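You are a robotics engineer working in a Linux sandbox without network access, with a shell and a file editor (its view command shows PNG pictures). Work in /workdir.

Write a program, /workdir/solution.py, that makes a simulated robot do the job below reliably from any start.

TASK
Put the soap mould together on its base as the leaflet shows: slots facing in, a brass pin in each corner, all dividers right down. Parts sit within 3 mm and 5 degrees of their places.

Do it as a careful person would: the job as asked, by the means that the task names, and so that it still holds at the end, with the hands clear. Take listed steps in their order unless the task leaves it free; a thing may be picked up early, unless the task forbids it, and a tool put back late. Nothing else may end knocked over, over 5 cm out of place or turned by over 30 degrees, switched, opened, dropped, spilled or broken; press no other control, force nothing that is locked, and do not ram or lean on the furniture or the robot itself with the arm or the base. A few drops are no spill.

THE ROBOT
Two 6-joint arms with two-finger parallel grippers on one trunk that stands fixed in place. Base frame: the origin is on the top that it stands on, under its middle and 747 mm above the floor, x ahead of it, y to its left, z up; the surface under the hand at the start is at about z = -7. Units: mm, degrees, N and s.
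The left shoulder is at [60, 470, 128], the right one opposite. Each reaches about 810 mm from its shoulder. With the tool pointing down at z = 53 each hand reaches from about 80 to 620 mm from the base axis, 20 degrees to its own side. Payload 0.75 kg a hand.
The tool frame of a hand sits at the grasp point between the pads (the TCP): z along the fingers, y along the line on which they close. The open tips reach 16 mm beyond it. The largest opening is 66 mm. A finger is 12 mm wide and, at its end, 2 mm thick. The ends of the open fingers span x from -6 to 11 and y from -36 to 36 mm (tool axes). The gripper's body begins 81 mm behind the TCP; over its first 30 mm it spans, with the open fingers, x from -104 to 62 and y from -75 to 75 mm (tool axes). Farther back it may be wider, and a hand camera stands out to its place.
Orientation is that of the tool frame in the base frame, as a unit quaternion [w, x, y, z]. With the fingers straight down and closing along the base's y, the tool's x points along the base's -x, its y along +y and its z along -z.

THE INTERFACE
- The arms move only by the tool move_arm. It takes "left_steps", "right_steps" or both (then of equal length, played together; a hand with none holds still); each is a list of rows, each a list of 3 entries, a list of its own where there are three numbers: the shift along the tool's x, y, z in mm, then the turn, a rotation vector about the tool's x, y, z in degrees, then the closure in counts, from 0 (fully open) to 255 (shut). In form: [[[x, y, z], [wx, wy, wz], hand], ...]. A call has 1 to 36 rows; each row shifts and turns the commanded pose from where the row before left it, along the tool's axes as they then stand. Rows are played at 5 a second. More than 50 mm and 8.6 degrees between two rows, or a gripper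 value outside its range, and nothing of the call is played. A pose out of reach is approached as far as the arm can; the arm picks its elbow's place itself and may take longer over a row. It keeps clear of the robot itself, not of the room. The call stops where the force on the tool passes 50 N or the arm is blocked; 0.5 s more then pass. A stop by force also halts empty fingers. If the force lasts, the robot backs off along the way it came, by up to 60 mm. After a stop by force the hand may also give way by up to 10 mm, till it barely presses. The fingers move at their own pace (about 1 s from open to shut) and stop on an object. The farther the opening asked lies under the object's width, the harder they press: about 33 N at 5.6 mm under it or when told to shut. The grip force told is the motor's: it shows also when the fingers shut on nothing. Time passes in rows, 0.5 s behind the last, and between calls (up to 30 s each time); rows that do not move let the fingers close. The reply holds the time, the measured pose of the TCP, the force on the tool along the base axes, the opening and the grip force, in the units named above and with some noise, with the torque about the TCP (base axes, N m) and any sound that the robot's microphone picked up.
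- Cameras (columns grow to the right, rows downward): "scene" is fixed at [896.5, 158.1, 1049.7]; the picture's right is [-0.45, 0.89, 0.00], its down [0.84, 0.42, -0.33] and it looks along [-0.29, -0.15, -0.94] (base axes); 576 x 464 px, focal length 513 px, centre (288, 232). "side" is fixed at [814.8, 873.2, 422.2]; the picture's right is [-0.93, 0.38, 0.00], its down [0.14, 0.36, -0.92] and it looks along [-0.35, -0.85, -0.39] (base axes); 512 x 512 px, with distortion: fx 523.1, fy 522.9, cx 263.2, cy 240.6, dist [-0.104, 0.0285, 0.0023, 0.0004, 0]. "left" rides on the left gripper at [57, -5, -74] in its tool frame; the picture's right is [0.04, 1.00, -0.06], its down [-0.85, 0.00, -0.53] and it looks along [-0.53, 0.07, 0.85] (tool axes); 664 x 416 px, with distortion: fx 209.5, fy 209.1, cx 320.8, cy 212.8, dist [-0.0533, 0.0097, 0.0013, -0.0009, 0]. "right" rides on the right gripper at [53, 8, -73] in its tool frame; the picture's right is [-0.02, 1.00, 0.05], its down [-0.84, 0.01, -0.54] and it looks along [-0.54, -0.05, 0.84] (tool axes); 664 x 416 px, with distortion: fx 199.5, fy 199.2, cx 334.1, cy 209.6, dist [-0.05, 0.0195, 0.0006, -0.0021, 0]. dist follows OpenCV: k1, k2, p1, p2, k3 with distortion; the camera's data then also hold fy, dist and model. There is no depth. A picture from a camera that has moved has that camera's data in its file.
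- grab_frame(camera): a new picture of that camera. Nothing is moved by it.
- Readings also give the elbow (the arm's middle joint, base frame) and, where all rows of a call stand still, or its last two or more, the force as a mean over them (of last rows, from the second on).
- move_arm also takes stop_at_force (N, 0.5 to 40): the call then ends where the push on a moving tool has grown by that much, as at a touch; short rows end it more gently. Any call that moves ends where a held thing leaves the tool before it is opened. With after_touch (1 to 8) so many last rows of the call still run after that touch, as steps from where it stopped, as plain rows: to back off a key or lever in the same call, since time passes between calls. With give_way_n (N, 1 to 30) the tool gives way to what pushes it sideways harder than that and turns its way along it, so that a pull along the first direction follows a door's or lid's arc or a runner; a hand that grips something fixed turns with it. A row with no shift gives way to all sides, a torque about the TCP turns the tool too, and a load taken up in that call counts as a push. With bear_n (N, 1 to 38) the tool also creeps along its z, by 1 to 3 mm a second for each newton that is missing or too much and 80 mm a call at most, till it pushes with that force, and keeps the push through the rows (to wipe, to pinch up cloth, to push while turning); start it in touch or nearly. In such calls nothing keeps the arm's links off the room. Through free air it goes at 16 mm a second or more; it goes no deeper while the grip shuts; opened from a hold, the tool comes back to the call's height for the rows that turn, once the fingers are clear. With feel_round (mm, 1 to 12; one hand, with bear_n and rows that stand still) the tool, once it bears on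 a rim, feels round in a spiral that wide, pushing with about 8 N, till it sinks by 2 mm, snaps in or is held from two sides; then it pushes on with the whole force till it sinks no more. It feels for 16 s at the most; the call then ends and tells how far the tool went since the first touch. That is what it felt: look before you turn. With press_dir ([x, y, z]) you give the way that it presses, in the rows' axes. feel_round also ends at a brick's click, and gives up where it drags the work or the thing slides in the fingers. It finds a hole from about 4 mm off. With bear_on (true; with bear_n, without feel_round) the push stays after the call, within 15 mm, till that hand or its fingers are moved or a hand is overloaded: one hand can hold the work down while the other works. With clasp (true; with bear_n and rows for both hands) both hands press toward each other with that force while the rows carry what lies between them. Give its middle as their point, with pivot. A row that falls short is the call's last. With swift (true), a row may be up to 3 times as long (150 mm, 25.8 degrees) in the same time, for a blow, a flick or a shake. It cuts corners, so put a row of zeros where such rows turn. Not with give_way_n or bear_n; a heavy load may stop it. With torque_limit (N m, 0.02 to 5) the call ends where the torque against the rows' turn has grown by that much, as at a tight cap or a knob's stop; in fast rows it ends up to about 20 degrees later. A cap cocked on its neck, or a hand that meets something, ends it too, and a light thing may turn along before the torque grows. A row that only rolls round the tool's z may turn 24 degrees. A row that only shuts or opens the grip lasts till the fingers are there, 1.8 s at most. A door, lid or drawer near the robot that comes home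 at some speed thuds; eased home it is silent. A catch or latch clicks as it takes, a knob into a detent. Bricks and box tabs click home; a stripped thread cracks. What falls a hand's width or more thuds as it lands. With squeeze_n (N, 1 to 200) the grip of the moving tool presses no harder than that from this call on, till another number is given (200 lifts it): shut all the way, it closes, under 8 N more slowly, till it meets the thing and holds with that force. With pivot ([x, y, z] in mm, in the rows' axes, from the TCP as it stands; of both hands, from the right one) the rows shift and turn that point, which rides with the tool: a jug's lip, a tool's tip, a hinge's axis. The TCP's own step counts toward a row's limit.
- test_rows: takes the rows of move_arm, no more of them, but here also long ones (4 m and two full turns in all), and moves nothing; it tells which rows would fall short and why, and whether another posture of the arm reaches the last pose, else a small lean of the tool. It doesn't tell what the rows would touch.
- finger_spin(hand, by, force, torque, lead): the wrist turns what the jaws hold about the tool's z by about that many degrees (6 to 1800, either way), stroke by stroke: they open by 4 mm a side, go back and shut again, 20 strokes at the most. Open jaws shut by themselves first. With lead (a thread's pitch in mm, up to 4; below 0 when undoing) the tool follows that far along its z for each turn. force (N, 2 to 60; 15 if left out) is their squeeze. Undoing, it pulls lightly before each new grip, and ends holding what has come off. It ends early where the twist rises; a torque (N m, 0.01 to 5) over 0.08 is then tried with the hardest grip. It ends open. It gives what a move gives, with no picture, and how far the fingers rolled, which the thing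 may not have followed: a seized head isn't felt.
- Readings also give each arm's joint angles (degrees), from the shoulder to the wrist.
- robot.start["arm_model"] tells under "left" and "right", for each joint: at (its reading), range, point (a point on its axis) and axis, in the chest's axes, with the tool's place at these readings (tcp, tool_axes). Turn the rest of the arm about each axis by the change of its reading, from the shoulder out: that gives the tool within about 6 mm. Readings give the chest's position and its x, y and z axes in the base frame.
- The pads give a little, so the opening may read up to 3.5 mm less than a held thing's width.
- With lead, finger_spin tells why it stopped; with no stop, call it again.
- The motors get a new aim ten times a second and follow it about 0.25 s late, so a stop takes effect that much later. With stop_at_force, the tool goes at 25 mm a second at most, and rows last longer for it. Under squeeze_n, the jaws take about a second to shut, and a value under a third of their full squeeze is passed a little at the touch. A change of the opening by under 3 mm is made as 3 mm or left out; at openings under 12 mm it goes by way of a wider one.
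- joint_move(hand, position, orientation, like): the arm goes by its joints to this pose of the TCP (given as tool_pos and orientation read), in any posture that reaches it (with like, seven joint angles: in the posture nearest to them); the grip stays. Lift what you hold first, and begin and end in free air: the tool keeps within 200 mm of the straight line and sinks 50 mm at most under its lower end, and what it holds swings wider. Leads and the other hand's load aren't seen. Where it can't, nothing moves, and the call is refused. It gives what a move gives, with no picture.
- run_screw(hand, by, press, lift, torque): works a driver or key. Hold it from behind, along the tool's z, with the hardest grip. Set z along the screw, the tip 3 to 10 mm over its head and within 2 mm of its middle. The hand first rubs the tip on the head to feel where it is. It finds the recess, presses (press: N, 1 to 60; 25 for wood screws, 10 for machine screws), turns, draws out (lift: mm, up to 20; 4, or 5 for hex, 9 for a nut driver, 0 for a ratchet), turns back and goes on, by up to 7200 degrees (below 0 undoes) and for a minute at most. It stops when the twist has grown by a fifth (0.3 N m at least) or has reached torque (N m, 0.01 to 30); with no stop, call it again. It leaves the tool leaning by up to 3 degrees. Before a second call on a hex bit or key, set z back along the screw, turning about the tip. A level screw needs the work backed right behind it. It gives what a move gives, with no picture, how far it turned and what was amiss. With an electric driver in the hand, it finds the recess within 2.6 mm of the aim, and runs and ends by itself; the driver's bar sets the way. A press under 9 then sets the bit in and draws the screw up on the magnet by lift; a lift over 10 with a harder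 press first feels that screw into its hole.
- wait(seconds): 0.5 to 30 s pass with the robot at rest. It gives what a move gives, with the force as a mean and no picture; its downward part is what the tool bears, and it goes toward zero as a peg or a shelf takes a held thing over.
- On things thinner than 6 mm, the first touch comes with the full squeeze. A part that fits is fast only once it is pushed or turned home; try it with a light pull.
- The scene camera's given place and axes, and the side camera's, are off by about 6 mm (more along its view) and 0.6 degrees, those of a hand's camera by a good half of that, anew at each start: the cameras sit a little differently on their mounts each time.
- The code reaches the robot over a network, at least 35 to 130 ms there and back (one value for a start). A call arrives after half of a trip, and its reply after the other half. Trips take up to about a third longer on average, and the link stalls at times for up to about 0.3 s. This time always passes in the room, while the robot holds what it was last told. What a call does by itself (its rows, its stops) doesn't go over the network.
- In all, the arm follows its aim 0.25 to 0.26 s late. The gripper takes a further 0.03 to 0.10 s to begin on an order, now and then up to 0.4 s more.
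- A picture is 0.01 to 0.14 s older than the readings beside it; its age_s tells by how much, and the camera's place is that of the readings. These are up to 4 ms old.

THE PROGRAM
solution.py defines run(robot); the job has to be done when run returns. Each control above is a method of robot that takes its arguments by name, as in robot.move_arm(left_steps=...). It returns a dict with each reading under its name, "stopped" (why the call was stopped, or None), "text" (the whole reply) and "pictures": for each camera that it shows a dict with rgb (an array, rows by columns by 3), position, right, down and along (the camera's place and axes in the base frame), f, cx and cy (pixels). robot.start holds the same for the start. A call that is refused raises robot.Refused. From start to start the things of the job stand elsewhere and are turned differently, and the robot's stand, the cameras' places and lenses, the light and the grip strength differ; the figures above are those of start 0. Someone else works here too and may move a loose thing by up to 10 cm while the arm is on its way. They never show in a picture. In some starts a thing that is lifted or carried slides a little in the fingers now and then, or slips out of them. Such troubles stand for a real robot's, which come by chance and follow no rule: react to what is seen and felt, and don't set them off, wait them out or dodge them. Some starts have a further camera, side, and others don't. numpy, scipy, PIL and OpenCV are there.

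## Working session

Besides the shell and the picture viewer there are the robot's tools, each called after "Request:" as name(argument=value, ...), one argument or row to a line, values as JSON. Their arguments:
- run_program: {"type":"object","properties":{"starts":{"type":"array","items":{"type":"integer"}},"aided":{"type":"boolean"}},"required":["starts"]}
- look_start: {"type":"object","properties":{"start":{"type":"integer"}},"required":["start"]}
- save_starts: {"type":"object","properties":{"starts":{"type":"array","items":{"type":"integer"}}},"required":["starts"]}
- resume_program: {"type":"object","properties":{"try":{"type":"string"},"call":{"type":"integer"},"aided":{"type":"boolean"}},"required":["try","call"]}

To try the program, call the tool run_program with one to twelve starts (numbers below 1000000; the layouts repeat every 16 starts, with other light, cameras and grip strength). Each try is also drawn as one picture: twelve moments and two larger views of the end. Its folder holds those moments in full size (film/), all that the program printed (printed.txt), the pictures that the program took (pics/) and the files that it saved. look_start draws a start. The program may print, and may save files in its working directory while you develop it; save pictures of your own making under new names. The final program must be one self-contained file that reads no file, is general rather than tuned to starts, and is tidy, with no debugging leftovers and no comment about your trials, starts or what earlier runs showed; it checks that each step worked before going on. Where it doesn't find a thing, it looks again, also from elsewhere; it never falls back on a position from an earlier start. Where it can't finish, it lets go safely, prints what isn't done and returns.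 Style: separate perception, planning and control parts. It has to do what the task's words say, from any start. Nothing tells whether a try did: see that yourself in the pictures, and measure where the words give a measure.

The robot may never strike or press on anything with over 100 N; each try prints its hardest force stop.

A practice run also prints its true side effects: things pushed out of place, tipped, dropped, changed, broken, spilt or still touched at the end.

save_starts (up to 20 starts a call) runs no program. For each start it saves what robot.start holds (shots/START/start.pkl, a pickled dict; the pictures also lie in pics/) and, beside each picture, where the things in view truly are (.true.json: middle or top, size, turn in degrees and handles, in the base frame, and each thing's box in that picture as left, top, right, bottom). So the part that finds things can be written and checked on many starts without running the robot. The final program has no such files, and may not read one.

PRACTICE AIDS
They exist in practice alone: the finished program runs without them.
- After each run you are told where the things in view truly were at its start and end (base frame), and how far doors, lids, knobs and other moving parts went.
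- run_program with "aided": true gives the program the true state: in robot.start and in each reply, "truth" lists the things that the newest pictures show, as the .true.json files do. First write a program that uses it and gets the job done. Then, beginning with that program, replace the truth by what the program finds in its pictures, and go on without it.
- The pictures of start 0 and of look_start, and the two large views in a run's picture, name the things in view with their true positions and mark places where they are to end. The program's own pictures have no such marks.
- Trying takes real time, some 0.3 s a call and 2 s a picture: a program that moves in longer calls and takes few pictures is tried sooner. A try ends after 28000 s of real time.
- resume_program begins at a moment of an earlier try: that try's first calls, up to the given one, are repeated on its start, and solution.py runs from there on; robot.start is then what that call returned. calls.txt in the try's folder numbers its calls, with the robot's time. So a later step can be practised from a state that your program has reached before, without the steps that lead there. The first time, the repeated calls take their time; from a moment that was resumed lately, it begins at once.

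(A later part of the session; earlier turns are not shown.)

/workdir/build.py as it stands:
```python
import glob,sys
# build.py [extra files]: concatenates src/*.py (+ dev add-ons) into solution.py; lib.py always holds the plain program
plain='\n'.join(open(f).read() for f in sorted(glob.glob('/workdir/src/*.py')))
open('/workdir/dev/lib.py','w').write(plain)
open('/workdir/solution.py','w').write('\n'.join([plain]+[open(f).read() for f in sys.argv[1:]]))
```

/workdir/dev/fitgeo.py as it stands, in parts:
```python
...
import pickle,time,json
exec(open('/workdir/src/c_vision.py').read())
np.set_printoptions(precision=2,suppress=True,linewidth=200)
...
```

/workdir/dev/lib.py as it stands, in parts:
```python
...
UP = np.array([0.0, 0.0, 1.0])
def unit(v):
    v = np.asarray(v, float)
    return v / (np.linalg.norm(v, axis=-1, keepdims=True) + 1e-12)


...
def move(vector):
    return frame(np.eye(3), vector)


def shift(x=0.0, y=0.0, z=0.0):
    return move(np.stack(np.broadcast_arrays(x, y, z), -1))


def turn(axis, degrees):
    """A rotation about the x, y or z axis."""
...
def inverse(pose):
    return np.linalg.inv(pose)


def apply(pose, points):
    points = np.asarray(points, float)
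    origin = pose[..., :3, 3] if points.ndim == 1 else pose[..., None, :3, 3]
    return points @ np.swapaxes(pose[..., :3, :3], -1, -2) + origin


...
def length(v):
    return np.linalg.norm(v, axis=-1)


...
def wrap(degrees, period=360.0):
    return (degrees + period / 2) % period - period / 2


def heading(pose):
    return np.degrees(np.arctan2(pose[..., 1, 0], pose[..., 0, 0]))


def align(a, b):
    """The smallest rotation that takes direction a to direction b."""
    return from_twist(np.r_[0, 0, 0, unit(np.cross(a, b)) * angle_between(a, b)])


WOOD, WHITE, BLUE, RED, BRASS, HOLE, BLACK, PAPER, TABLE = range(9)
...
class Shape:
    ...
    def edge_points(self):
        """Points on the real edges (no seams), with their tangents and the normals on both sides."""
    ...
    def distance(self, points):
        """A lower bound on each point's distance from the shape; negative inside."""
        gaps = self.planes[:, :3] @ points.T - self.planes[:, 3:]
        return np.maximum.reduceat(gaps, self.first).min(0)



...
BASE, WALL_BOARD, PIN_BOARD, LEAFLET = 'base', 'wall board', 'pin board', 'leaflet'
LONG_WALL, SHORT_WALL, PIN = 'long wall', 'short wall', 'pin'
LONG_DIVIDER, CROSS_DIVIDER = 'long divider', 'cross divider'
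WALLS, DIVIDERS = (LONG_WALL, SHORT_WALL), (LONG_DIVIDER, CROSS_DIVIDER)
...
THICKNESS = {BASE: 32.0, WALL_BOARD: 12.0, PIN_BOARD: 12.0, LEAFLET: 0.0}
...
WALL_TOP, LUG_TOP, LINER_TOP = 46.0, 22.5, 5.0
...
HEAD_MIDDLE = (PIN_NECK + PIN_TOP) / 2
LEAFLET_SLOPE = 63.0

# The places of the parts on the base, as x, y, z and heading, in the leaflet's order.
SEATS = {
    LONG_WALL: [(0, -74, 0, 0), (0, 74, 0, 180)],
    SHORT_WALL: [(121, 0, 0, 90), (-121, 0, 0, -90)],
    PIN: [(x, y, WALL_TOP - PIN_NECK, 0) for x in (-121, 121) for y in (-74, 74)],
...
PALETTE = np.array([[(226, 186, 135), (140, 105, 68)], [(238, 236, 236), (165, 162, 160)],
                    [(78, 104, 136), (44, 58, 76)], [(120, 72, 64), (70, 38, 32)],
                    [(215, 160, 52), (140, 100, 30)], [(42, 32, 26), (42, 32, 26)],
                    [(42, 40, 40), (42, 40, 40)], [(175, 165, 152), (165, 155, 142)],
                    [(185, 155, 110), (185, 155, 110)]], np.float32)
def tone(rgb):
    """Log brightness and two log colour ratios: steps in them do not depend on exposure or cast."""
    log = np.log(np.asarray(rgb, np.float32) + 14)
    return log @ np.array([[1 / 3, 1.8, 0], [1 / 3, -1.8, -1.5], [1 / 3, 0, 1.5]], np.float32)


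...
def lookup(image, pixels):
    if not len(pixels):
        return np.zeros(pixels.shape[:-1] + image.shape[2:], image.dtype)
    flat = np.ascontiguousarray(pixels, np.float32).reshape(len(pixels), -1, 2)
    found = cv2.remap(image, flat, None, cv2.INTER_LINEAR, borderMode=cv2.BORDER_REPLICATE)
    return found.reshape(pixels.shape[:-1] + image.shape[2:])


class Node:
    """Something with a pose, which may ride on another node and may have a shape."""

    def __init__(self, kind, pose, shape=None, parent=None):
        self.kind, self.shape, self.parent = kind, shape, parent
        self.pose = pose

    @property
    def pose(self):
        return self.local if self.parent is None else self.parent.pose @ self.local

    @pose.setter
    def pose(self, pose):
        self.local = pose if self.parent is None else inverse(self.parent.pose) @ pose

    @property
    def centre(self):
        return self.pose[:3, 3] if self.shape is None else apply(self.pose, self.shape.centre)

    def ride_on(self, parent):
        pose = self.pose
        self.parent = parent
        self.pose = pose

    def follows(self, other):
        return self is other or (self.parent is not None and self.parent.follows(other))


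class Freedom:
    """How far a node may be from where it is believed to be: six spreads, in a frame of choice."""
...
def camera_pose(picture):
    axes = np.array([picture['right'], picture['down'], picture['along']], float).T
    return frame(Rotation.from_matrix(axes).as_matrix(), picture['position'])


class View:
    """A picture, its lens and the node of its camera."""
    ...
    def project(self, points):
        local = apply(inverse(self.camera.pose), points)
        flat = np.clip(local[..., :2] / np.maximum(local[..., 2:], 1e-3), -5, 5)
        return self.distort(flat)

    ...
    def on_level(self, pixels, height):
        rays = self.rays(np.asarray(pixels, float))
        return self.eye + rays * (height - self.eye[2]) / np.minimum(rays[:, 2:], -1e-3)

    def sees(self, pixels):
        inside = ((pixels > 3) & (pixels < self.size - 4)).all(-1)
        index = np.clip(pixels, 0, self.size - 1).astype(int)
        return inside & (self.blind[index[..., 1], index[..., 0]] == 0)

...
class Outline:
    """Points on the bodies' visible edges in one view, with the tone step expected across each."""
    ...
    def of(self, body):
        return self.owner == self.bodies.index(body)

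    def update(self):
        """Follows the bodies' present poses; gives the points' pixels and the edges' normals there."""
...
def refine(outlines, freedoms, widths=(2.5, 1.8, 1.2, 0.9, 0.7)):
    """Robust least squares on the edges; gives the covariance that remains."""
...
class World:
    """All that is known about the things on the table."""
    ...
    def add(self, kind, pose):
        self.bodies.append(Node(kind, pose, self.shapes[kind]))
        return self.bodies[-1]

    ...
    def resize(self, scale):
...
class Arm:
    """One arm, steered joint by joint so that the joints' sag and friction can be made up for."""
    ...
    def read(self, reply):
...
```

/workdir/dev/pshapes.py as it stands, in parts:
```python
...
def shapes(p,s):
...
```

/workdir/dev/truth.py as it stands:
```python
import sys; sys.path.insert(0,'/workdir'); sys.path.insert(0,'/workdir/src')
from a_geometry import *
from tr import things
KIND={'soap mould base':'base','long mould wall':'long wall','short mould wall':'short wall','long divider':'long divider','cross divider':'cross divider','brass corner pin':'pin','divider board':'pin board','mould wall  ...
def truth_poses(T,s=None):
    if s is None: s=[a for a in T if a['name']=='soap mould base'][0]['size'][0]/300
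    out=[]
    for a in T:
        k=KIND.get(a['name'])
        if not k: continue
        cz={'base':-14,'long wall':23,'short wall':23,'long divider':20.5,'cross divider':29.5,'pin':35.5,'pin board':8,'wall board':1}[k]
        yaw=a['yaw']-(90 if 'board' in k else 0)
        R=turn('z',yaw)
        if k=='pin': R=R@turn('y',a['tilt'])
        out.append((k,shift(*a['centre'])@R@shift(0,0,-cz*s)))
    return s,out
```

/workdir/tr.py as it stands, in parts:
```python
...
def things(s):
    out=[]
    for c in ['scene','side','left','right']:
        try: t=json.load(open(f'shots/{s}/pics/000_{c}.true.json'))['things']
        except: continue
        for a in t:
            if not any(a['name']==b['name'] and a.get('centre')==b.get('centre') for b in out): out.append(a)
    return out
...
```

```bash
cd /workdir
cat > src/e_finding.py <<'E'

# ======================================================================================================
# Perception: finding things of unknown place
# ======================================================================================================

WORKSPACE = np.array([(60.0, -760.0), (860.0, 760.0)])
TONE_SPREAD = {WOOD: (0.35, 0.25, 0.35), WHITE: (0.35, 0.22, 0.22), BLUE: (0.55, 0.35, 0.3), PAPER: (0.35, 0.2, 0.17)}


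@dataclass
class Posture:
    """How a kind of thing may rest: its poses over a level spot, and the plain face that then shows."""

    kind: str
    poses: np.ndarray
    face: np.ndarray
    material: int

    def probes(self):
        """Pairs of points just inside and outside the face's edges."""
        inside, outside = [], []
        for a, b, c in zip(self.face, np.roll(self.face, -1, 0), np.roll(self.face, -2, 0)):
            count = int(np.clip(length(b - a) / 14, 2, 12))
            points = a + np.outer(np.arange(count) + 0.5, b - a) / count
            inside.append(points + unit(c - b) * min(4, length(c - b) / 2))
            outside.append(points - unit(c - b) * 4)
        return np.vstack(inside + outside)


def postures(kind, scale):
    """The usual posture of a kind first, then the one it falls into."""
    def rectangle(x, y, z):
        return np.array([(-x, -y, z), (x, -y, z), (x, y, z), (-x, y, z)]) * scale

    both_ways = turn('z', [0, 180])
    if kind == LEAFLET:
        sheet = apply(turn('x', LEAFLET_SLOPE), [(-210, 0, 0), (210, 0, 0), (210, 297, 0), (-210, 297, 0)])
        return [Posture(kind, both_ways[:1], sheet, PAPER)]
    if kind in THICKNESS:
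        x, y, z, material = {BASE: (112.5, 65.5, LINER_TOP, WHITE), WALL_BOARD: (135, 115, 0, BLUE),
                             PIN_BOARD: (125, 95, 0, BLUE)}[kind]
        poses = shift(z=THICKNESS[kind] * scale) @ both_ways[:1 + (kind == PIN_BOARD)]
        return [Posture(kind, poses, rectangle(x, y, z + THICKNESS[kind]), material)]
    x, y, z = SLABS[kind]
    material = WOOD if kind in WALLS else WHITE
    flat = shift(z=y * scale) @ both_ways[:, None] @ turn('x', [90, -90]) @ shift(z=-z / 2 * scale)
    return [Posture(kind, both_ways[:1 + (kind in WALLS)], rectangle(x, y, z), material),
            Posture(kind, flat[:, :1 + (kind in WALLS)].reshape(-1, 4, 4), rectangle(x, z / 2, 2 * y), material)]


def face_merit(views, posture, spots):
    """For each spot, how much the pictures look like the face's colour within an edge all round."""
    points = apply(spots, posture.probes())
    total, seen = np.zeros((2, len(spots), points.shape[1] // 2))
    for view in views:
        pixels = view.project(points)
        inside, outside = np.split(lookup(view.tone, pixels), 2, 1)
        visible = np.logical_and(*np.split(view.sees(pixels), 2, 1))
        unlike = (((inside - tone(PALETTE[posture.material, 0])) / TONE_SPREAD[posture.material]) ** 2).sum(-1)
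        total += visible * np.exp(-(unlike / 4) ** 2) * np.minimum(length(inside - outside) / 0.3, 1) ** 2
        seen += visible
    return total.sum(1) / np.maximum(seen, 0.4).sum(1)


def face_spots(views, posture, level, count):
    """The likeliest spots for a face, grown from the straight edges in the pictures."""
    rng = np.random.default_rng(0)
    ends = np.vstack([view.on_level(view.segments, level + posture.face[0, 2]) for view in views]).reshape(-1, 2, 3)
    ends = ends[((ends[..., :2] > WORKSPACE[0]) & (ends[..., :2] < WORKSPACE[1])).all((1, 2))]
    ends = ends[np.argsort(-length(ends[:, 1] - ends[:, 0]))[:600]]
    ends = np.vstack([ends, ends[:, ::-1]])
    x, y, _ = (ends[:, 1] - ends[:, 0]).T
    spots = []
    for k in range(1 if posture.kind == LEAFLET or posture.kind in SLABS else 2):
        for share in (0, 0.5, 1):
            anchor = posture.face[k] + share * (posture.face[k + 1] - posture.face[k])
            spots.append(move(ends[:, 0] + share * (ends[:, 1] - ends[:, 0]))
                         @ turn('z', np.degrees(np.arctan2(y, x)) - 90 * k) @ move(-anchor))
    spots = np.concatenate(spots)
    if not len(spots):
        return []
    spots = spots[distinct(spots, face_merit(views, posture, spots), 5 * count + 10, 8)]
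    for spread in ((30, 2, 1.5), (12, 3, 1.5), (5, 1.2, 0.8), (2, 0.6, 0.4)):
        x, y, yaw = (rng.normal(size=(50, 3)) * spread * (rng.random((50, 3)) < 0.6) * (np.arange(50) > 0)[:, None]).T
        trials = spots[:, None] @ shift(x, y) @ turn('z', yaw)
        merit = face_merit(views, posture, trials.reshape(-1, 4, 4)).reshape(len(spots), -1)
        spots = trials[np.arange(len(spots)), merit.argmax(1)]
    return [(merit[k].max(), spots[k]) for k in distinct(spots, merit.max(1), count, 12)]


def distinct(spots, merit, count, gap):
    """The indices of the best spots that do not lie on one another."""
    merit, chosen = merit.copy(), []
    while len(chosen) < count and merit.max() >= 0:
        chosen.append(merit.argmax())
        relative = inverse(spots[chosen[-1]]) @ spots
        near = (np.abs(relative[:, :2, 3]) < (4 * gap, gap)).all(1)
        merit[near & (np.abs(wrap(heading(relative), 180)) < gap)] = -1
    return chosen


def yellowness(view, points):
    """How yellow a picture is at these points, and whether it shows them."""
    pixels = view.project(points)
    return -lookup(view.tone, pixels)[..., 2], view.sees(pixels)


def pin_poses(views, world, count):
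    """The likeliest poses for pins: a yellow blob in all pictures, with a yellow streak from it."""
    grid = np.stack(np.meshgrid(*(np.arange(a, b, 4.0) for a, b in WORKSPACE.T), [0.0], indexing='ij'), -1)[:, :, 0]
    levels = world.table + world.scale * np.array([9, 21, 33, 45, 57, 69, 78, 87])
    total, seen = np.zeros((2, len(levels)) + grid.shape[:2], np.float32)
    for view, (k, level) in itertools.product(views, enumerate(levels)):
        yellow, visible = yellowness(view, grid + level * UP)
        core = cv2.morphologyEx(yellow, cv2.MORPH_OPEN, np.ones((3, 3)))
        blob = cv2.blur(cv2.morphologyEx(core, cv2.MORPH_TOPHAT, np.ones((9, 9))), (3, 3))
        weight = visible * np.minimum(1, (1.6 * view.focal[0] / length(grid - view.eye)) ** 2)
        total[k] += weight * np.tanh(blob / 0.5)
        seen[k] += weight
    merit, poses = total / (seen + 0.25), []
    for _ in range(count):
        k, i, j = np.unravel_index(merit.argmax(), merit.shape)
        merit[max(k - 2, 0):k + 3, max(i - 4, 0):i + 5, max(j - 4, 0):j + 5] = 0
        poses.append(pin_near(views, world, grid[i, j] + levels[k] * UP))
    return poses


def pin_near(views, world, head):
    """The merit and pose of the pin that suits the pictures best with its head near a point."""
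    rng = np.random.default_rng(0)
    heads, axes = np.tile(head, (600, 1)), unit(rng.normal(size=(600, 3)))
    behind = np.array([-3, 0, 3, 14, 22, 30, 38, 46, 56]) * world.scale
    beside = np.where(behind < 5, 13.5, 6.5)[:, None] * world.scale
    for spread in (4.0, 3.0, 2.0, 1.0, 0.5):
        line = heads[:, None] - behind[:, None] * axes[:, None]
        total, seen = np.zeros((2, len(heads)))
        for view in views:
            side = unit(np.cross(axes, heads - view.eye))[:, None] * beside
            yellow, visible = yellowness(view, np.stack([line + k * side for k in (-1, -0.2, 0.2, 1)], 1))
            weight = visible.all(1) * min(1, (1.6 * view.focal[0] / length(head - view.eye)) ** 2)
            ridge = yellow[:, 1:3].mean(1) - yellow[:, ::3].max(1)
            total += (weight * np.tanh(np.maximum(ridge, 0) / 0.4)).mean(1)
            seen += weight.mean(1)
        merit = total / (seen + 0.25) * (line[:, -1, 2] > world.table - 2)
        best = np.repeat(np.argsort(-merit)[:15], 20)
        jitter = rng.normal(size=(2, 300, 3)) * spread * (np.arange(300) > 0)[:, None]
        heads, axes = heads[best] + jitter[0], unit(axes[best] + jitter[1] / 35)
    return merit.max(), move(heads[0]) @ align(UP, axes[0]) @ shift(z=-HEAD_MIDDLE * world.scale)


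def best_views(views, body, count):
    """The views that show a body largest."""
    corners = apply(body.pose, body.shape.corners)
    sizes = [view.sees(view.project(corners)).mean() * view.focal[0] / length(body.centre - view.eye)
             for view in views]
    return [views[k] for k in np.argsort(sizes)[::-1][:count] if sizes[k] > 0.05]


def evidence(outlines, body):
    """How well the pictures bear out a body's edges, from 0 to 1; its weakest stretch counts extra."""
    support = np.concatenate([o.support()[o.of(body)] for o in outlines] + [[]])
    if len(support) < 8:
        return 0.0
    local = apply(inverse(body.pose), np.vstack([o.points[o.of(body)] for o in outlines]))
    stretches = np.array_split(support[np.argsort(local[:, 2 if body.kind == PIN else 0])], 5)
    return 0.6 * support.mean() + 0.4 * min(stretch.mean() for stretch in stretches)


def examine(views, bodies, body):
    """Fits a newly found body to the pictures and gives the evidence for it."""
    views, bodies = best_views(views, body, 4), bodies + [body]
    tilt = 0.1 if body.kind in THICKNESS else 5
    freedom = Freedom(body, (4, 4, 1.5, tilt, tilt if body.kind == PIN else tilt / 5, 2))
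    for widths in ((3, 2), (1.5, 1.0, 0.8)):
        outlines = [Outline(view, bodies, [body], spacing=2.5) for view in views]
        refine(outlines, [freedom], widths)
    return evidence(outlines, body)


def intrudes(body, bodies):
    """Whether a body lies where another one is known to be."""
    points = apply(body.pose, body.shape.edge_points[0][::10])
    for other in bodies:
        gaps = other.shape.distance(apply(inverse(other.pose), points))
        same_sort = (other.kind in THICKNESS) == (body.kind in THICKNESS)
        if np.mean(gaps < (2.5 if same_sort else -3)) > 0.3:
            return True
    return False


def find(kind, count, views, world, fallen=False):
    """Up to so many further things of a kind, which are added to the world."""
    if kind == PIN:
        guesses = [(merit, [pose]) for merit, pose in pin_poses(views, world, 14)]
    else:
        posture = postures(kind, world.scale)[fallen]
        levels = [0] if kind in THICKNESS else [0, THICKNESS[PIN_BOARD], THICKNESS[BASE] + LINER_TOP]
        guesses = [(merit, spot @ posture.poses) for level in levels
                   for merit, spot in face_spots(views, posture, world.table + level * world.scale, 8)]
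    found, failures = [], 0
    for merit, poses in sorted(guesses, key=lambda guess: -guess[0]):
        if len(found) == count or failures > 5 or merit < 0.15:
            break
        rivals = [Node(kind, pose, world.shapes[kind]) for pose in poses]
        if not intrudes(rivals[0], world.bodies):
            scores = [examine(views, world.bodies, rival) for rival in rivals]
            body = rivals[int(np.argmax(scores))]
            if max(scores) > 0.35 and not intrudes(body, world.bodies):
                found.append(world.add(kind, body.pose))
            else:
                failures += 1
    return found
E
python - <<'E'
s=open('src/b_models.py').read()
s=s.replace("LEAFLET_SLOPE = 63.0\n","""LEAFLET_SLOPE = 63.0

# Half the length, half the thickness and the height of each flat part's top face.
SLABS = {LONG_WALL: (112.7, 8, WALL_TOP), SHORT_WALL: (82, 8, WALL_TOP),
         LONG_DIVIDER: (116.5, 2, 40.7), CROSS_DIVIDER: (69.4, 2, 40.5)}
""")
open('src/b_models.py','w').write(s)
s=open('src/c_vision.py').read()
s=s.replace("""    @property
    def eye(self):
        return self.camera.pose[:3, 3]
""","""    @property
    def eye(self):
        return self.camera.pose[:3, 3]

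    @cached_property
    def segments(self):
        \"\"\"The ends of the straight edges in brightness and in blueness.\"\"\"
        planes = self.rgb.mean(2), np.clip(150 + 90 * self.tone[..., 2], 0, 255)
        found = [cv2.createLineSegmentDetector().detect(plane.astype(np.uint8))[0] for plane in planes]
        ends = np.vstack([np.zeros((0, 2, 2))] + [f.reshape(-1, 2, 2) for f in found if f is not None])
        return ends[self.sees(ends.mean(1)) & (length(ends[:, 1] - ends[:, 0]) > 12)].reshape(-1, 2)
""")
open('src/c_vision.py','w').write(s)
E
python build.py; cat > dev/util.py <<'E'
from lib import *
np.set_printoptions(precision=2,suppress=True,linewidth=200)
def overlay(o,sc=1):
    v=o.view; im=cv2.resize(v.rgb[...,::-1].astype(np.uint8),None,fx=sc,fy=sc,interpolation=cv2.INTER_CUBIC)
    if len(o):
        sp=o.support(); px,_=o.update()
        for p,s in zip(px,sp): cv2.circle(im,tuple(((p+.5)*sc*16-8).astype(int).tolist()),14,(0,255,0) if s>.5 else (255,0,255),-1,cv2.LINE_AA,4)
    return im
def sheet(ims,cols,out='/workdir/v/a.png',sc=1):
    H=max(i.shape[0] for i in ims);W=max(i.shape[1] for i in ims)
    ims=[cv2.copyMakeBorder(i,0,H-i.shape[0],0,W-i.shape[1],0) for i in ims]
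    while len(ims)%cols: ims.append(ims[0]*0)
    cv2.imwrite(out,cv2.resize(np.vstack([np.hstack(ims[i:i+cols]) for i in range(0,len(ims),cols)]),None,fx=sc,fy=sc,interpolation=cv2.INTER_AREA))
E
cat > dev/t_stands.py <<'E'
from util import *
import lib,pickle,time,sys
from truth import truth_poses,things
ex=lib.examine; sc=[]
def examine(*a): r=ex(*a); sc.append(round(float(r),2)); return r
lib.examine=examine
ims=[]
for st in map(int,sys.argv[1:]):
    d=pickle.load(open(f'shots/{st}/start.pkl','rb')); T=things(st); s,B=truth_poses(T); t=time.time()
    views=[View(p,Node('c',camera_pose(p))) for p in [d['pictures']['scene']]]; w=World(); w.table=-6
    best=max((face_spots(views,postures(BASE,k)[0],w.table,1)[0][0],k) for k in np.arange(.9,1.11,.025)); w.resize(best[1]); print(st,'s',round(best[1],3),round(s,3),end=' ')
    for k in (BASE,WALL_BOARD,PIN_BOARD,LEAFLET):
        sc.clear(); f=find(k,1,views,w); tr=[P for kk,P in B if kk==k]+[shift(*a['centre'])@turn('z',a['yaw'])@shift(0,-96,0) for a in T if 'leaflet' in a['name'] and k==LEAFLET]
        print('|',k[:4],sc[-2:],(np.r_[(inverse(tr[0])@f[0].pose)[:2,3],wrap(heading(f[0].pose)-heading(tr[0]),360 if k in(PIN_BOARD,LEAFLET) else 180)].round().astype(int) if tr else '?') if f else 'NONE',end=' ')
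    print(round(time.time()-t,1)); ims.append(overlay(Outline(views[0],w.bodies)))
sheet(ims,4,sc=.8)
E
python dev/t_stands.py $(seq 16 31)
```

```text
16 s 1.075 1.073 | base [0.71] [ 0  4 -1] | wall [0.58] ? | pin  [0.6, 0.31] [ 1  5 -1] | leaf [0.59] [6 3 0] 1.9
17 s 0.975 0.96 | base [0.63] [-4 -8  1] | wall [0.32, 0.55] ? | pin  [0.71, 0.39] [ 5 -3  1] | leaf [0.54] [ -4 -10   1] 2.0
18 s 1.05 1.07 | base [0.59] [13 -4  0] | wall [0.35] [-6 -9  0] | pin  [0.64, 0.43] ? | leaf [0.47] [-8 15 -1] 1.3
19 s 0.95 0.943 | base [0.62] [4 7 0] | wall [0.59] ? | pin  [0.66, 0.33] [-9 -5  1] | leaf [0.76] [-7  8  0] 2.0
20 s 1.05 1.037 | base [0.59] [ 5 -1  0] | wall [0.56] [-2  2 -1] | pin  [0.58, 0.31] ? | leaf [0.4] [ 4 15  0] 1.9
21 s 0.975 0.977 | base [0.79] [-4 -2  0] | wall [0.56] ? | pin  [0.37, 0.64] [-3 -4  0] | leaf [0.43] [-2  8  0] 2.0
22 s 1.0 1.01 | base [0.63] [-10  -5   0] | wall [0.55] ? | pin  [0.49, 0.37] [  1 -13   1] | leaf [0.52] [-11  11   0] 1.6
23 s 0.975 0.99 | base [0.71] [-7  1  0] | wall [0.46] ? | pin  [0.16, 0.18] NONE | leaf [0.12, 0.14] NONE 1.7
24 s 0.925 0.943 | base [0.73] [-8  6  0] | wall [0.36] ? | pin  [0.63, 0.34] [  3 -11   0] | leaf [0.09, 0.02] NONE 1.9
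25 s 0.95 0.96 | base [0.63] [-14   5   0] | wall [0.53] [ -6 -15  -1] | pin  [0.59, 0.3] ? | leaf [0.14, 0.06] NONE 1.8
26 s 0.975 0.95 | base [0.63] [14  1  0] | wall [0.42] [  2 -19   0] | pin  [0.65, 0.41] ? | leaf [0.47] [-11   5   1] 1.3
27 s 0.975 0.95 | base [0.64] [-7 -2  0] | wall [0.56] ? | pin  [0.29, 0.63] [-5 -1  0] | leaf [0.42] [-1 11 -1] 1.7
28 s 1.025 1.05 | base [0.58] [-9 -9  0] | wall [0.52] ? | pin  [0.56, 0.35] [ -6 -13   0] | leaf [0.6] ? 1.8
29 s 1.05 1.033 | base [0.71] [ 5 -4  1] | wall [0.53] [ 8 -7  1] | pin  [0.36, 0.56] ? | leaf [0.6] [-6 10  0] 1.6
30 s 0.925 0.95 | base [0.61] [5 1 1] | wall [0.52] ? | pin  [0.55, 0.43] [ 2 -7  0] | leaf [0.08, 0.09] NONE 1.7
31 s 1.05 1.033 | base [0.77] [16  7  0] | wall [0.33, 0.56] ? | pin  [0.63, 0.38] [-17  -5   0] | leaf [0.43] [-8 31  0] 1.6
```

```bash
cd /workdir && wc -l src/*.py && cat src/a_geometry.py src/b_models.py
```

```text
  199 src/a_geometry.py
  182 src/b_models.py
  347 src/c_vision.py
  118 src/d_calibration.py
  212 src/e_finding.py
   35 src/f_world.py
  132 src/g_planning.py
  137 src/h_control.py
 1362 total
"""Assembles the soap mould: long walls, short walls, corner pins, long divider, cross dividers.

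The file has five parts: geometry and part models, perception, planning, control and the job itself.
Lengths are in mm and angles in degrees.
"""
import copy
import itertools
from dataclasses import dataclass
from functools import cache, cached_property

import cv2
import numpy as np
from scipy.optimize import least_squares
from scipy.spatial.transform import Rotation

# ======================================================================================================
# Geometry
# ======================================================================================================

UP = np.array([0.0, 0.0, 1.0])


def unit(v):
    v = np.asarray(v, float)
    return v / (np.linalg.norm(v, axis=-1, keepdims=True) + 1e-12)


def frame(rotation, origin=(0, 0, 0)):
    """A pose as a 4 x 4 matrix. Like most helpers here, it also takes whole arrays of them."""
    pose = np.zeros(np.broadcast_shapes(np.shape(rotation)[:-2], np.shape(origin)[:-1]) + (4, 4))
    pose[..., :3, :3], pose[..., :3, 3], pose[..., 3, 3] = rotation, origin, 1
    return pose


def move(vector):
    return frame(np.eye(3), vector)


def shift(x=0.0, y=0.0, z=0.0):
    return move(np.stack(np.broadcast_arrays(x, y, z), -1))


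def turn(axis, degrees):
    """A rotation about the x, y or z axis."""
    i, j = {'x': (1, 2), 'y': (2, 0), 'z': (0, 1)}[axis]
    c, s = np.cos(np.radians(degrees)), np.sin(np.radians(degrees))
    pose = np.tile(np.eye(4), c.shape + (1, 1))
    pose[..., i, i], pose[..., i, j], pose[..., j, i], pose[..., j, j] = c, -s, s, c
    return pose


def inverse(pose):
    return np.linalg.inv(pose)


def apply(pose, points):
    points = np.asarray(points, float)
    origin = pose[..., :3, 3] if points.ndim == 1 else pose[..., None, :3, 3]
    return points @ np.swapaxes(pose[..., :3, :3], -1, -2) + origin


def from_twist(twist):
    twist = np.array(twist, float)
    return frame(Rotation.from_rotvec(twist[..., 3:], degrees=True).as_matrix(), twist[..., :3])


def to_twist(pose):
    return np.concatenate([pose[..., :3, 3], Rotation.from_matrix(pose[..., :3, :3]).as_rotvec(degrees=True)], -1)


def between(start, end, shares):
    """Poses on the straight way from one pose to another."""
    return start @ from_twist(np.multiply.outer(shares, to_twist(inverse(start) @ end)))


def combinations(*values):
    """One flat array for each list of values, together running through all their combinations."""
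    return [a.ravel() for a in np.meshgrid(*values, indexing='ij')]


def length(v):
    return np.linalg.norm(v, axis=-1)


def angle_between(a, b):
    return np.degrees(np.arccos(np.clip(np.sum(unit(a) * unit(b), axis=-1), -1, 1)))


def wrap(degrees, period=360.0):
    return (degrees + period / 2) % period - period / 2


def heading(pose):
    return np.degrees(np.arctan2(pose[..., 1, 0], pose[..., 0, 0]))


def align(a, b):
    """The smallest rotation that takes direction a to direction b."""
    return from_twist(np.r_[0, 0, 0, unit(np.cross(a, b)) * angle_between(a, b)])


WOOD, WHITE, BLUE, RED, BRASS, HOLE, BLACK, PAPER, TABLE = range(9)


class Solid:
    """A convex body between two outlines with equally many corners."""

    def __init__(self, lower, upper, material):
        lower, upper = np.asarray(lower, float), np.asarray(upper, float)
        n = len(lower)
        self.material = material
        self.corners = np.vstack([lower, upper])
        faces = [[i, (i + 1) % n, (i + 1) % n + n, i + n] for i in range(n)]
        faces += [list(range(n)), list(range(n, 2 * n))]
        middle = self.corners.mean(0)
        planes = []
        for face in faces:
            p = self.corners[face] - self.corners[face].mean(0)
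            normal = unit(np.cross(p, np.roll(p, -1, 0)).sum(0))
            normal *= np.sign(normal @ (self.corners[face[0]] - middle))
            planes.append(np.r_[normal, normal @ self.corners[face[0]]])
        self.planes = np.array(planes)
        links = [link for i in range(n) for link in (
            (i, (i + 1) % n, i, n), (i + n, (i + 1) % n + n, i, n + 1), (i, i + n, i, (i - 1) % n))]
        self.edges = np.array([[self.corners[a], self.corners[b], self.planes[f, :3], self.planes[g, :3]]
                               for a, b, f, g in links])


def prism(outline, axis, low, high, material):
    """An outline drawn out along an axis; its coordinates are the two other axes, in order."""
    k = 'xyz'.index(axis)
    outline = np.asarray(outline, float)
    return Solid(np.insert(outline, k, low, 1), np.insert(outline, k, high, 1), material)


def box(x, y, z, material):
    return prism([(x[0], y[0]), (x[1], y[0]), (x[1], y[1]), (x[0], y[1])], 'z', z[0], z[1], material)


def cone(x, y, z, radii, material, sides=16):
    a = np.arange(sides) * 2 * np.pi / sides
    rings = [np.c_[x + r * np.cos(a), y + r * np.sin(a), np.full(sides, h)] for r, h in zip(radii, z)]
    return Solid(rings[0], rings[1], material)


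class Shape:
    """A union of convex solids."""

    def __init__(self, solids, scale=1.0):
        self.solids = [s.corners * scale for s in solids]
        self.planes = np.vstack([s.planes for s in solids]) * [1, 1, 1, scale]
        counts = [len(s.planes) for s in solids]
        self.first = np.cumsum([0] + counts[:-1])
        self.owner = np.repeat(np.arange(len(solids)), counts)
        self.materials = np.array([s.material for s in solids])
        self.edges = np.vstack([s.edges for s in solids]) * np.array([scale, scale, 1, 1])[:, None]
        self.corners = np.vstack(self.solids)
        self.low, self.high = self.corners.min(0), self.corners.max(0)
        self.centre = (self.low + self.high) / 2

    @cached_property
    def edge_points(self):
        """Points on the real edges (no seams), with their tangents and the normals on both sides."""
        start, end, first, second = self.edges.transpose(1, 0, 2)
        counts = np.ceil(np.linalg.norm(end - start, axis=1) / 1.5).astype(int)
        edge = np.repeat(np.arange(len(counts)), counts)
        tangents = (end - start)[edge] / counts[edge, None]
        points = start[edge] + tangents * (np.concatenate([np.arange(n) for n in counts]) + 0.5)[:, None]
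        first, second = first[edge], second[edge]
        cosine = (first * second).sum(1, keepdims=True)
        beside = [points + 0.02 * a - 0.04 * unit(b - cosine * a) for a, b in ((first, second), (second, first))]
        a, b, beyond = (self.distance(p) < 0 for p in beside + [points + 0.02 * (first + second)])
        real = ~(a | b) | ((a ^ b) & beyond)
        return points[real], tangents[real], first[real], second[real]

    def cast(self, origin, rays):
        """Which rays hit the shape, and their depth, material and face normal there."""
        with np.errstate(divide='ignore', invalid='ignore'):
            a, b = (self.low - origin) / rays, (self.high - origin) / rays
            leave = np.maximum(a, b).min(1)
            near = np.flatnonzero((np.minimum(a, b).max(1) <= leave) & (leave > 0))
            if not len(near):
                return near, np.zeros(0), near, np.zeros((0, 3))
            slope = self.planes[:, :3] @ rays[near].T
            t = (self.planes[:, 3] - self.planes[:, :3] @ origin)[:, None] / slope
        entering = np.where(slope < 0, t, -np.inf)
        enter = np.maximum.reduceat(entering, self.first)
        leave = np.minimum.reduceat(np.where(slope >= 0, t, np.inf), self.first)
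        enter[~((enter < leave) & (enter > 0))] = np.inf
        solid, depth = enter.argmin(0), enter.min(0)
        face = np.where(self.owner[:, None] == solid, entering, -np.inf).argmax(0)
        hit = np.isfinite(depth)
        return near[hit], depth[hit], self.materials[solid[hit]], self.planes[face[hit], :3]

    def distance(self, points):
        """A lower bound on each point's distance from the shape; negative inside."""
        gaps = self.planes[:, :3] @ points.T - self.planes[:, 3:]
        return np.maximum.reduceat(gaps, self.first).min(0)


# ======================================================================================================
# Models: the mould's parts at their nominal size, the hand and the arm
# ======================================================================================================

BASE, WALL_BOARD, PIN_BOARD, LEAFLET = 'base', 'wall board', 'pin board', 'leaflet'
LONG_WALL, SHORT_WALL, PIN = 'long wall', 'short wall', 'pin'
LONG_DIVIDER, CROSS_DIVIDER = 'long divider', 'cross divider'
WALLS, DIVIDERS = (LONG_WALL, SHORT_WALL), (LONG_DIVIDER, CROSS_DIVIDER)

# A part's frame lies under its middle, x along it and z up; a wall's slots face +y.
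# The frames of the base and the boards lie on the face that the walls stand on.
THICKNESS = {BASE: 32.0, WALL_BOARD: 12.0, PIN_BOARD: 12.0, LEAFLET: 0.0}
SLOTS = 45.2 * np.array([-1.5, -0.5, 0.5, 1.5])
WALL_TOP, LUG_TOP, LINER_TOP = 46.0, 22.5, 5.0
PIN_NECK, PIN_TOP, HEAD_RADIUS = 57.3, 71.0, 9.1
HEAD_MIDDLE = (PIN_NECK + PIN_TOP) / 2
LEAFLET_SLOPE = 63.0

# Half the length, half the thickness and the height of each flat part's top face.
SLABS = {LONG_WALL: (112.7, 8, WALL_TOP), SHORT_WALL: (82, 8, WALL_TOP),
         LONG_DIVIDER: (116.5, 2, 40.7), CROSS_DIVIDER: (69.4, 2, 40.5)}

# The places of the parts on the base, as x, y, z and heading, in the leaflet's order.
SEATS = {
    LONG_WALL: [(0, -74, 0, 0), (0, 74, 0, 180)],
    SHORT_WALL: [(121, 0, 0, 90), (-121, 0, 0, -90)],
    PIN: [(x, y, WALL_TOP - PIN_NECK, 0) for x in (-121, 121) for y in (-74, 74)],
    LONG_DIVIDER: [(0, 0, LINER_TOP, 0)],
    CROSS_DIVIDER: [(x, 0, LINER_TOP, 90) for x in SLOTS],
}


def hole(x, y, z):
    return cone(x, y, (z - 1, z + 0.05), (3.7, 3.7), HOLE, 12)


def comb(half, slots, y, z, mouth, material):
    """The teeth that remain between upright slots with flared mouths."""
    teeth = []
    for a, b in itertools.pairwise([None, *slots, None]):
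        left = [(-half, z[1]), (-half, z[0])] if a is None else [
            (a + 4.5, z[1]), (a + 2.6, z[1] - mouth), (a + 2.6, z[0])]
        right = [(half, z[0]), (half, z[1])] if b is None else [
            (b - 2.6, z[0]), (b - 2.6, z[1] - mouth), (b - 4.5, z[1])]
        teeth.append(prism(left + right, 'y', *y, material))
    return teeth


def wall_solids(body, end, slots, lug):
    solids = [box((-body, body), (-8, 4), (0, WALL_TOP), WOOD)] + comb(body, slots, (4, 8), (0, WALL_TOP), 6, WOOD)
    for k in (1, -1):
        solids += [box((k * body, k * end), (-8, 8), lug, WOOD), hole(k * (end - 8), 0, lug[1])]
    return solids


def base_solids():
    solids = [box((-150, 150), (-100, 100), (2 - THICKNESS[BASE], 0), RED),
              box((-112.5, 112.5), (-65.5, 65.5), (-1, LINER_TOP), WHITE)]
    for k in (1, -1):
        for axis, foot, half in (('x', 83, 141), ('y', 130, 86)):
            rim = [(k * foot, 0), (k * (foot + 11), 0), (k * (foot + 11), 7.3), (k * (foot + 3), 7.3)]
            solids.append(prism(rim, axis, -half, half, RED))
    return solids + [hole(x, y, 0) for x, y, _, _ in SEATS[PIN]]


def leaflet_solids():
    """An A3 sheet that leans back from its foot edge, which runs along x."""
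    depth, height = 297 * np.cos(np.radians(LEAFLET_SLOPE)), 297 * np.sin(np.radians(LEAFLET_SLOPE))
    return [prism([(a * depth, a * height), (a * depth + 3, a * height), (b * depth + 3, b * height),
                   (b * depth, b * height)], 'x', -210, 210, PAPER)
            for a, b in itertools.pairwise(np.linspace(0, 1, 15))]


def make_shapes(scale):
    tab = [(-20, 40.5), (20, 40.5), (20, 54.5), (16, 58.5), (-16, 58.5), (-20, 54.5)]
    solids = {
        BASE: base_solids(),
        WALL_BOARD: [box((-135, 135), (-115, 115), (-10.5, 0), BLUE)],
        PIN_BOARD: [box((-125, 125), (-95, 95), (-10.5, 0), BLUE), box((82, 108), (-90, 90), (0, 28.5), BLUE)]
        + [hole(95, y, 28.5) for y in (-75, -25, 25, 75)],
        LONG_WALL: wall_solids(112.7, 129, SLOTS, (0, LUG_TOP)),
        SHORT_WALL: wall_solids(65.6, 82, [0], (LUG_TOP + 1, WALL_TOP)),
        PIN: [cone(0, 0, z, radii, BRASS) for z, radii in (
            ((0, 6), (1, 2.8)), ((6, PIN_NECK), (2.8, 2.8)), ((PIN_NECK, 69.4), (HEAD_RADIUS, HEAD_RADIUS)),
            ((69.4, PIN_TOP), (HEAD_RADIUS, 7.5)))],
        LONG_DIVIDER: [box((-116.5, 116.5), (-2, 2), (0, 19.5), WHITE)]
        + comb(116.5, SLOTS, (-2, 2), (19.5, 40.7), 4.3, WHITE),
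        CROSS_DIVIDER: [box((k * 2.9, k * 69.4), (-2, 2), (0, 20), WHITE) for k in (1, -1)]
        + [box((-69.4, 69.4), (-2, 2), (20, 40.5), WHITE), prism(tab, 'y', -2, 2, WHITE)],
    }
    return {LEAFLET: Shape(leaflet_solids())} | {kind: Shape(s, scale) for kind, s in solids.items()}


FULL_OPENING = 66.0
FINGERTIP = 14.5
POINTING_DOWN = turn('y', 180)


def finger_solids(width, sections):
    """Both fingers, from cross-sections: z, the span in x and the span in y beyond the pad."""
    def ring(side, z, x, y):
        return [(x[i], side * (width / 2 + y[j]), z) for i, j in ((0, 0), (1, 0), (1, 1), (0, 1))]
    return [Solid(ring(side, *a), ring(side, *b), BLACK) for side in (1, -1) for a, b in itertools.pairwise(sections)]


def fingertip_shape(width):
    """The straight-edged ends of the fingers."""
    return Shape(finger_solids(width, [(FINGERTIP, (-1.5, 8.3), (-0.5, 0.7)), (-40, (-19.6, 19.6), (4, 23.5))]))


def whole_fingers(width):
    return finger_solids(width, [(FINGERTIP, (-1.5, 8.3), (0, 1.5)), (-22, (-14, 16), (2, 16.5)),
                                 (-36, (-25, 26), (2, 23)), (-50, (-25, 26), (2, 27)), (-81, (-18, 18), (0, 32))])


def palm_solids():
    """The rail, the camera, the bracket across from it and the wrist."""
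    rail = [(-20, -75), (20, -75), (33, -40), (33, 40), (20, 75), (-20, 75), (-33, 40), (-33, -40)]
    return [prism(rail, 'z', -106, -81, BLACK),
            prism([(30, -81), (44, -66), (66, -66), (74, -86), (60, -102), (30, -106)], 'y', -20, 20, BLACK),
            prism([(-30, -88), (-104, -93), (-116, -118), (-70, -148), (-30, -140)], 'y', -23, 23, BLACK),
            cone(0, 0, (-225, -100), (42, 42), BLACK, 8)]


def skin(solids, spacing):
    """Points spread over the faces of convex solids."""
    points = []
    for solid in solids:
        lower, upper = np.split(solid.corners, 2)
        hubs = [np.broadcast_to(ring.mean(0), ring.shape) for ring in (lower, upper)]
        for a, b in itertools.pairwise([hubs[0], lower, upper, hubs[1]]):
            for ring in np.linspace(a, b, int(2 * length(b - a).max() / spacing) + 2):
                points += [np.linspace(p, q, int(2 * length(q - p) / spacing) + 2)
                           for p, q in zip(ring, np.roll(ring, 1, 0))]
    points = np.vstack([solid.corners for solid in solids] + points)
    return points[np.unique(np.floor(points / spacing), axis=0, return_index=True)[1]]


class Linkage:
    """The kinematics of one arm."""

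    UPPER_ARM, FOREARM, HAND, CRANK = 305.9, 300.0, 199.7, 11.3

    def __init__(self, shoulder):
        self.shoulder = np.asarray(shoulder, float)

    def frames(self, joints):
        """The frames behind the six joints; the last is the tool's."""
        q = np.moveaxis(joints, -1, 0)
        links = [move(self.shoulder) @ turn('z', q[0]), turn('y', q[1] + self.CRANK),
                 shift(z=self.UPPER_ARM) @ turn('y', q[2] - self.CRANK), shift(z=self.FOREARM) @ turn('z', q[3]),
                 turn('y', q[4]), turn('z', q[5]) @ shift(z=self.HAND)]
        return list(itertools.accumulate(links, np.matmul))

    def tool(self, joints):
        return self.frames(joints)[-1]

    def jacobian(self, joints):
        """The tool's shift and turn for one degree of each joint."""
        frames = np.array(self.frames(joints))
        axes = frames[np.arange(6), :3, [2, 1, 1, 2, 1, 2]]
        return np.hstack([np.radians(np.cross(axes, frames[-1, :3, 3] - frames[:, :3, 3])), axes]).T

    def wrist(self, tool):
        """Where the wrist is, seen from the shoulder."""
        return tool[..., :3, 3] - self.HAND * tool[..., :3, 2] - self.shoulder

    def joints(self, tool):
        """The joint angles for a tool pose; out of reach, the arm comes out straight."""
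        x, y, z = np.moveaxis(self.wrist(tool), -1, 0)
        a, b = self.UPPER_ARM, self.FOREARM
        swing = np.arctan2(y, x)
        bend = np.arccos(np.clip((x * x + y * y + z * z - a * a - b * b) / (2 * a * b), -1, 1))
        lean = np.arctan2(np.hypot(x, y), z) - np.arctan2(b * np.sin(bend), a + b * np.cos(bend))
        cs, ss, cp, sp = (f(angle)[..., None] for angle in (swing, lean + bend) for f in (np.cos, np.sin))
        outward = cs * tool[..., 0, :3] + ss * tool[..., 1, :3]
        across = cs * tool[..., 1, :3] - ss * tool[..., 0, :3]
        under, along = cp * outward - sp * tool[..., 2, :3], sp * outward + cp * tool[..., 2, :3]
        angles = [swing, lean, bend, np.arctan2(across[..., 2], under[..., 2]),
                  np.arccos(np.clip(along[..., 2], -1, 1)), np.arctan2(along[..., 1], -along[..., 0])]
        return np.degrees(np.stack(angles, -1)) + [0, -self.CRANK, self.CRANK, 0, 0, 0]
```

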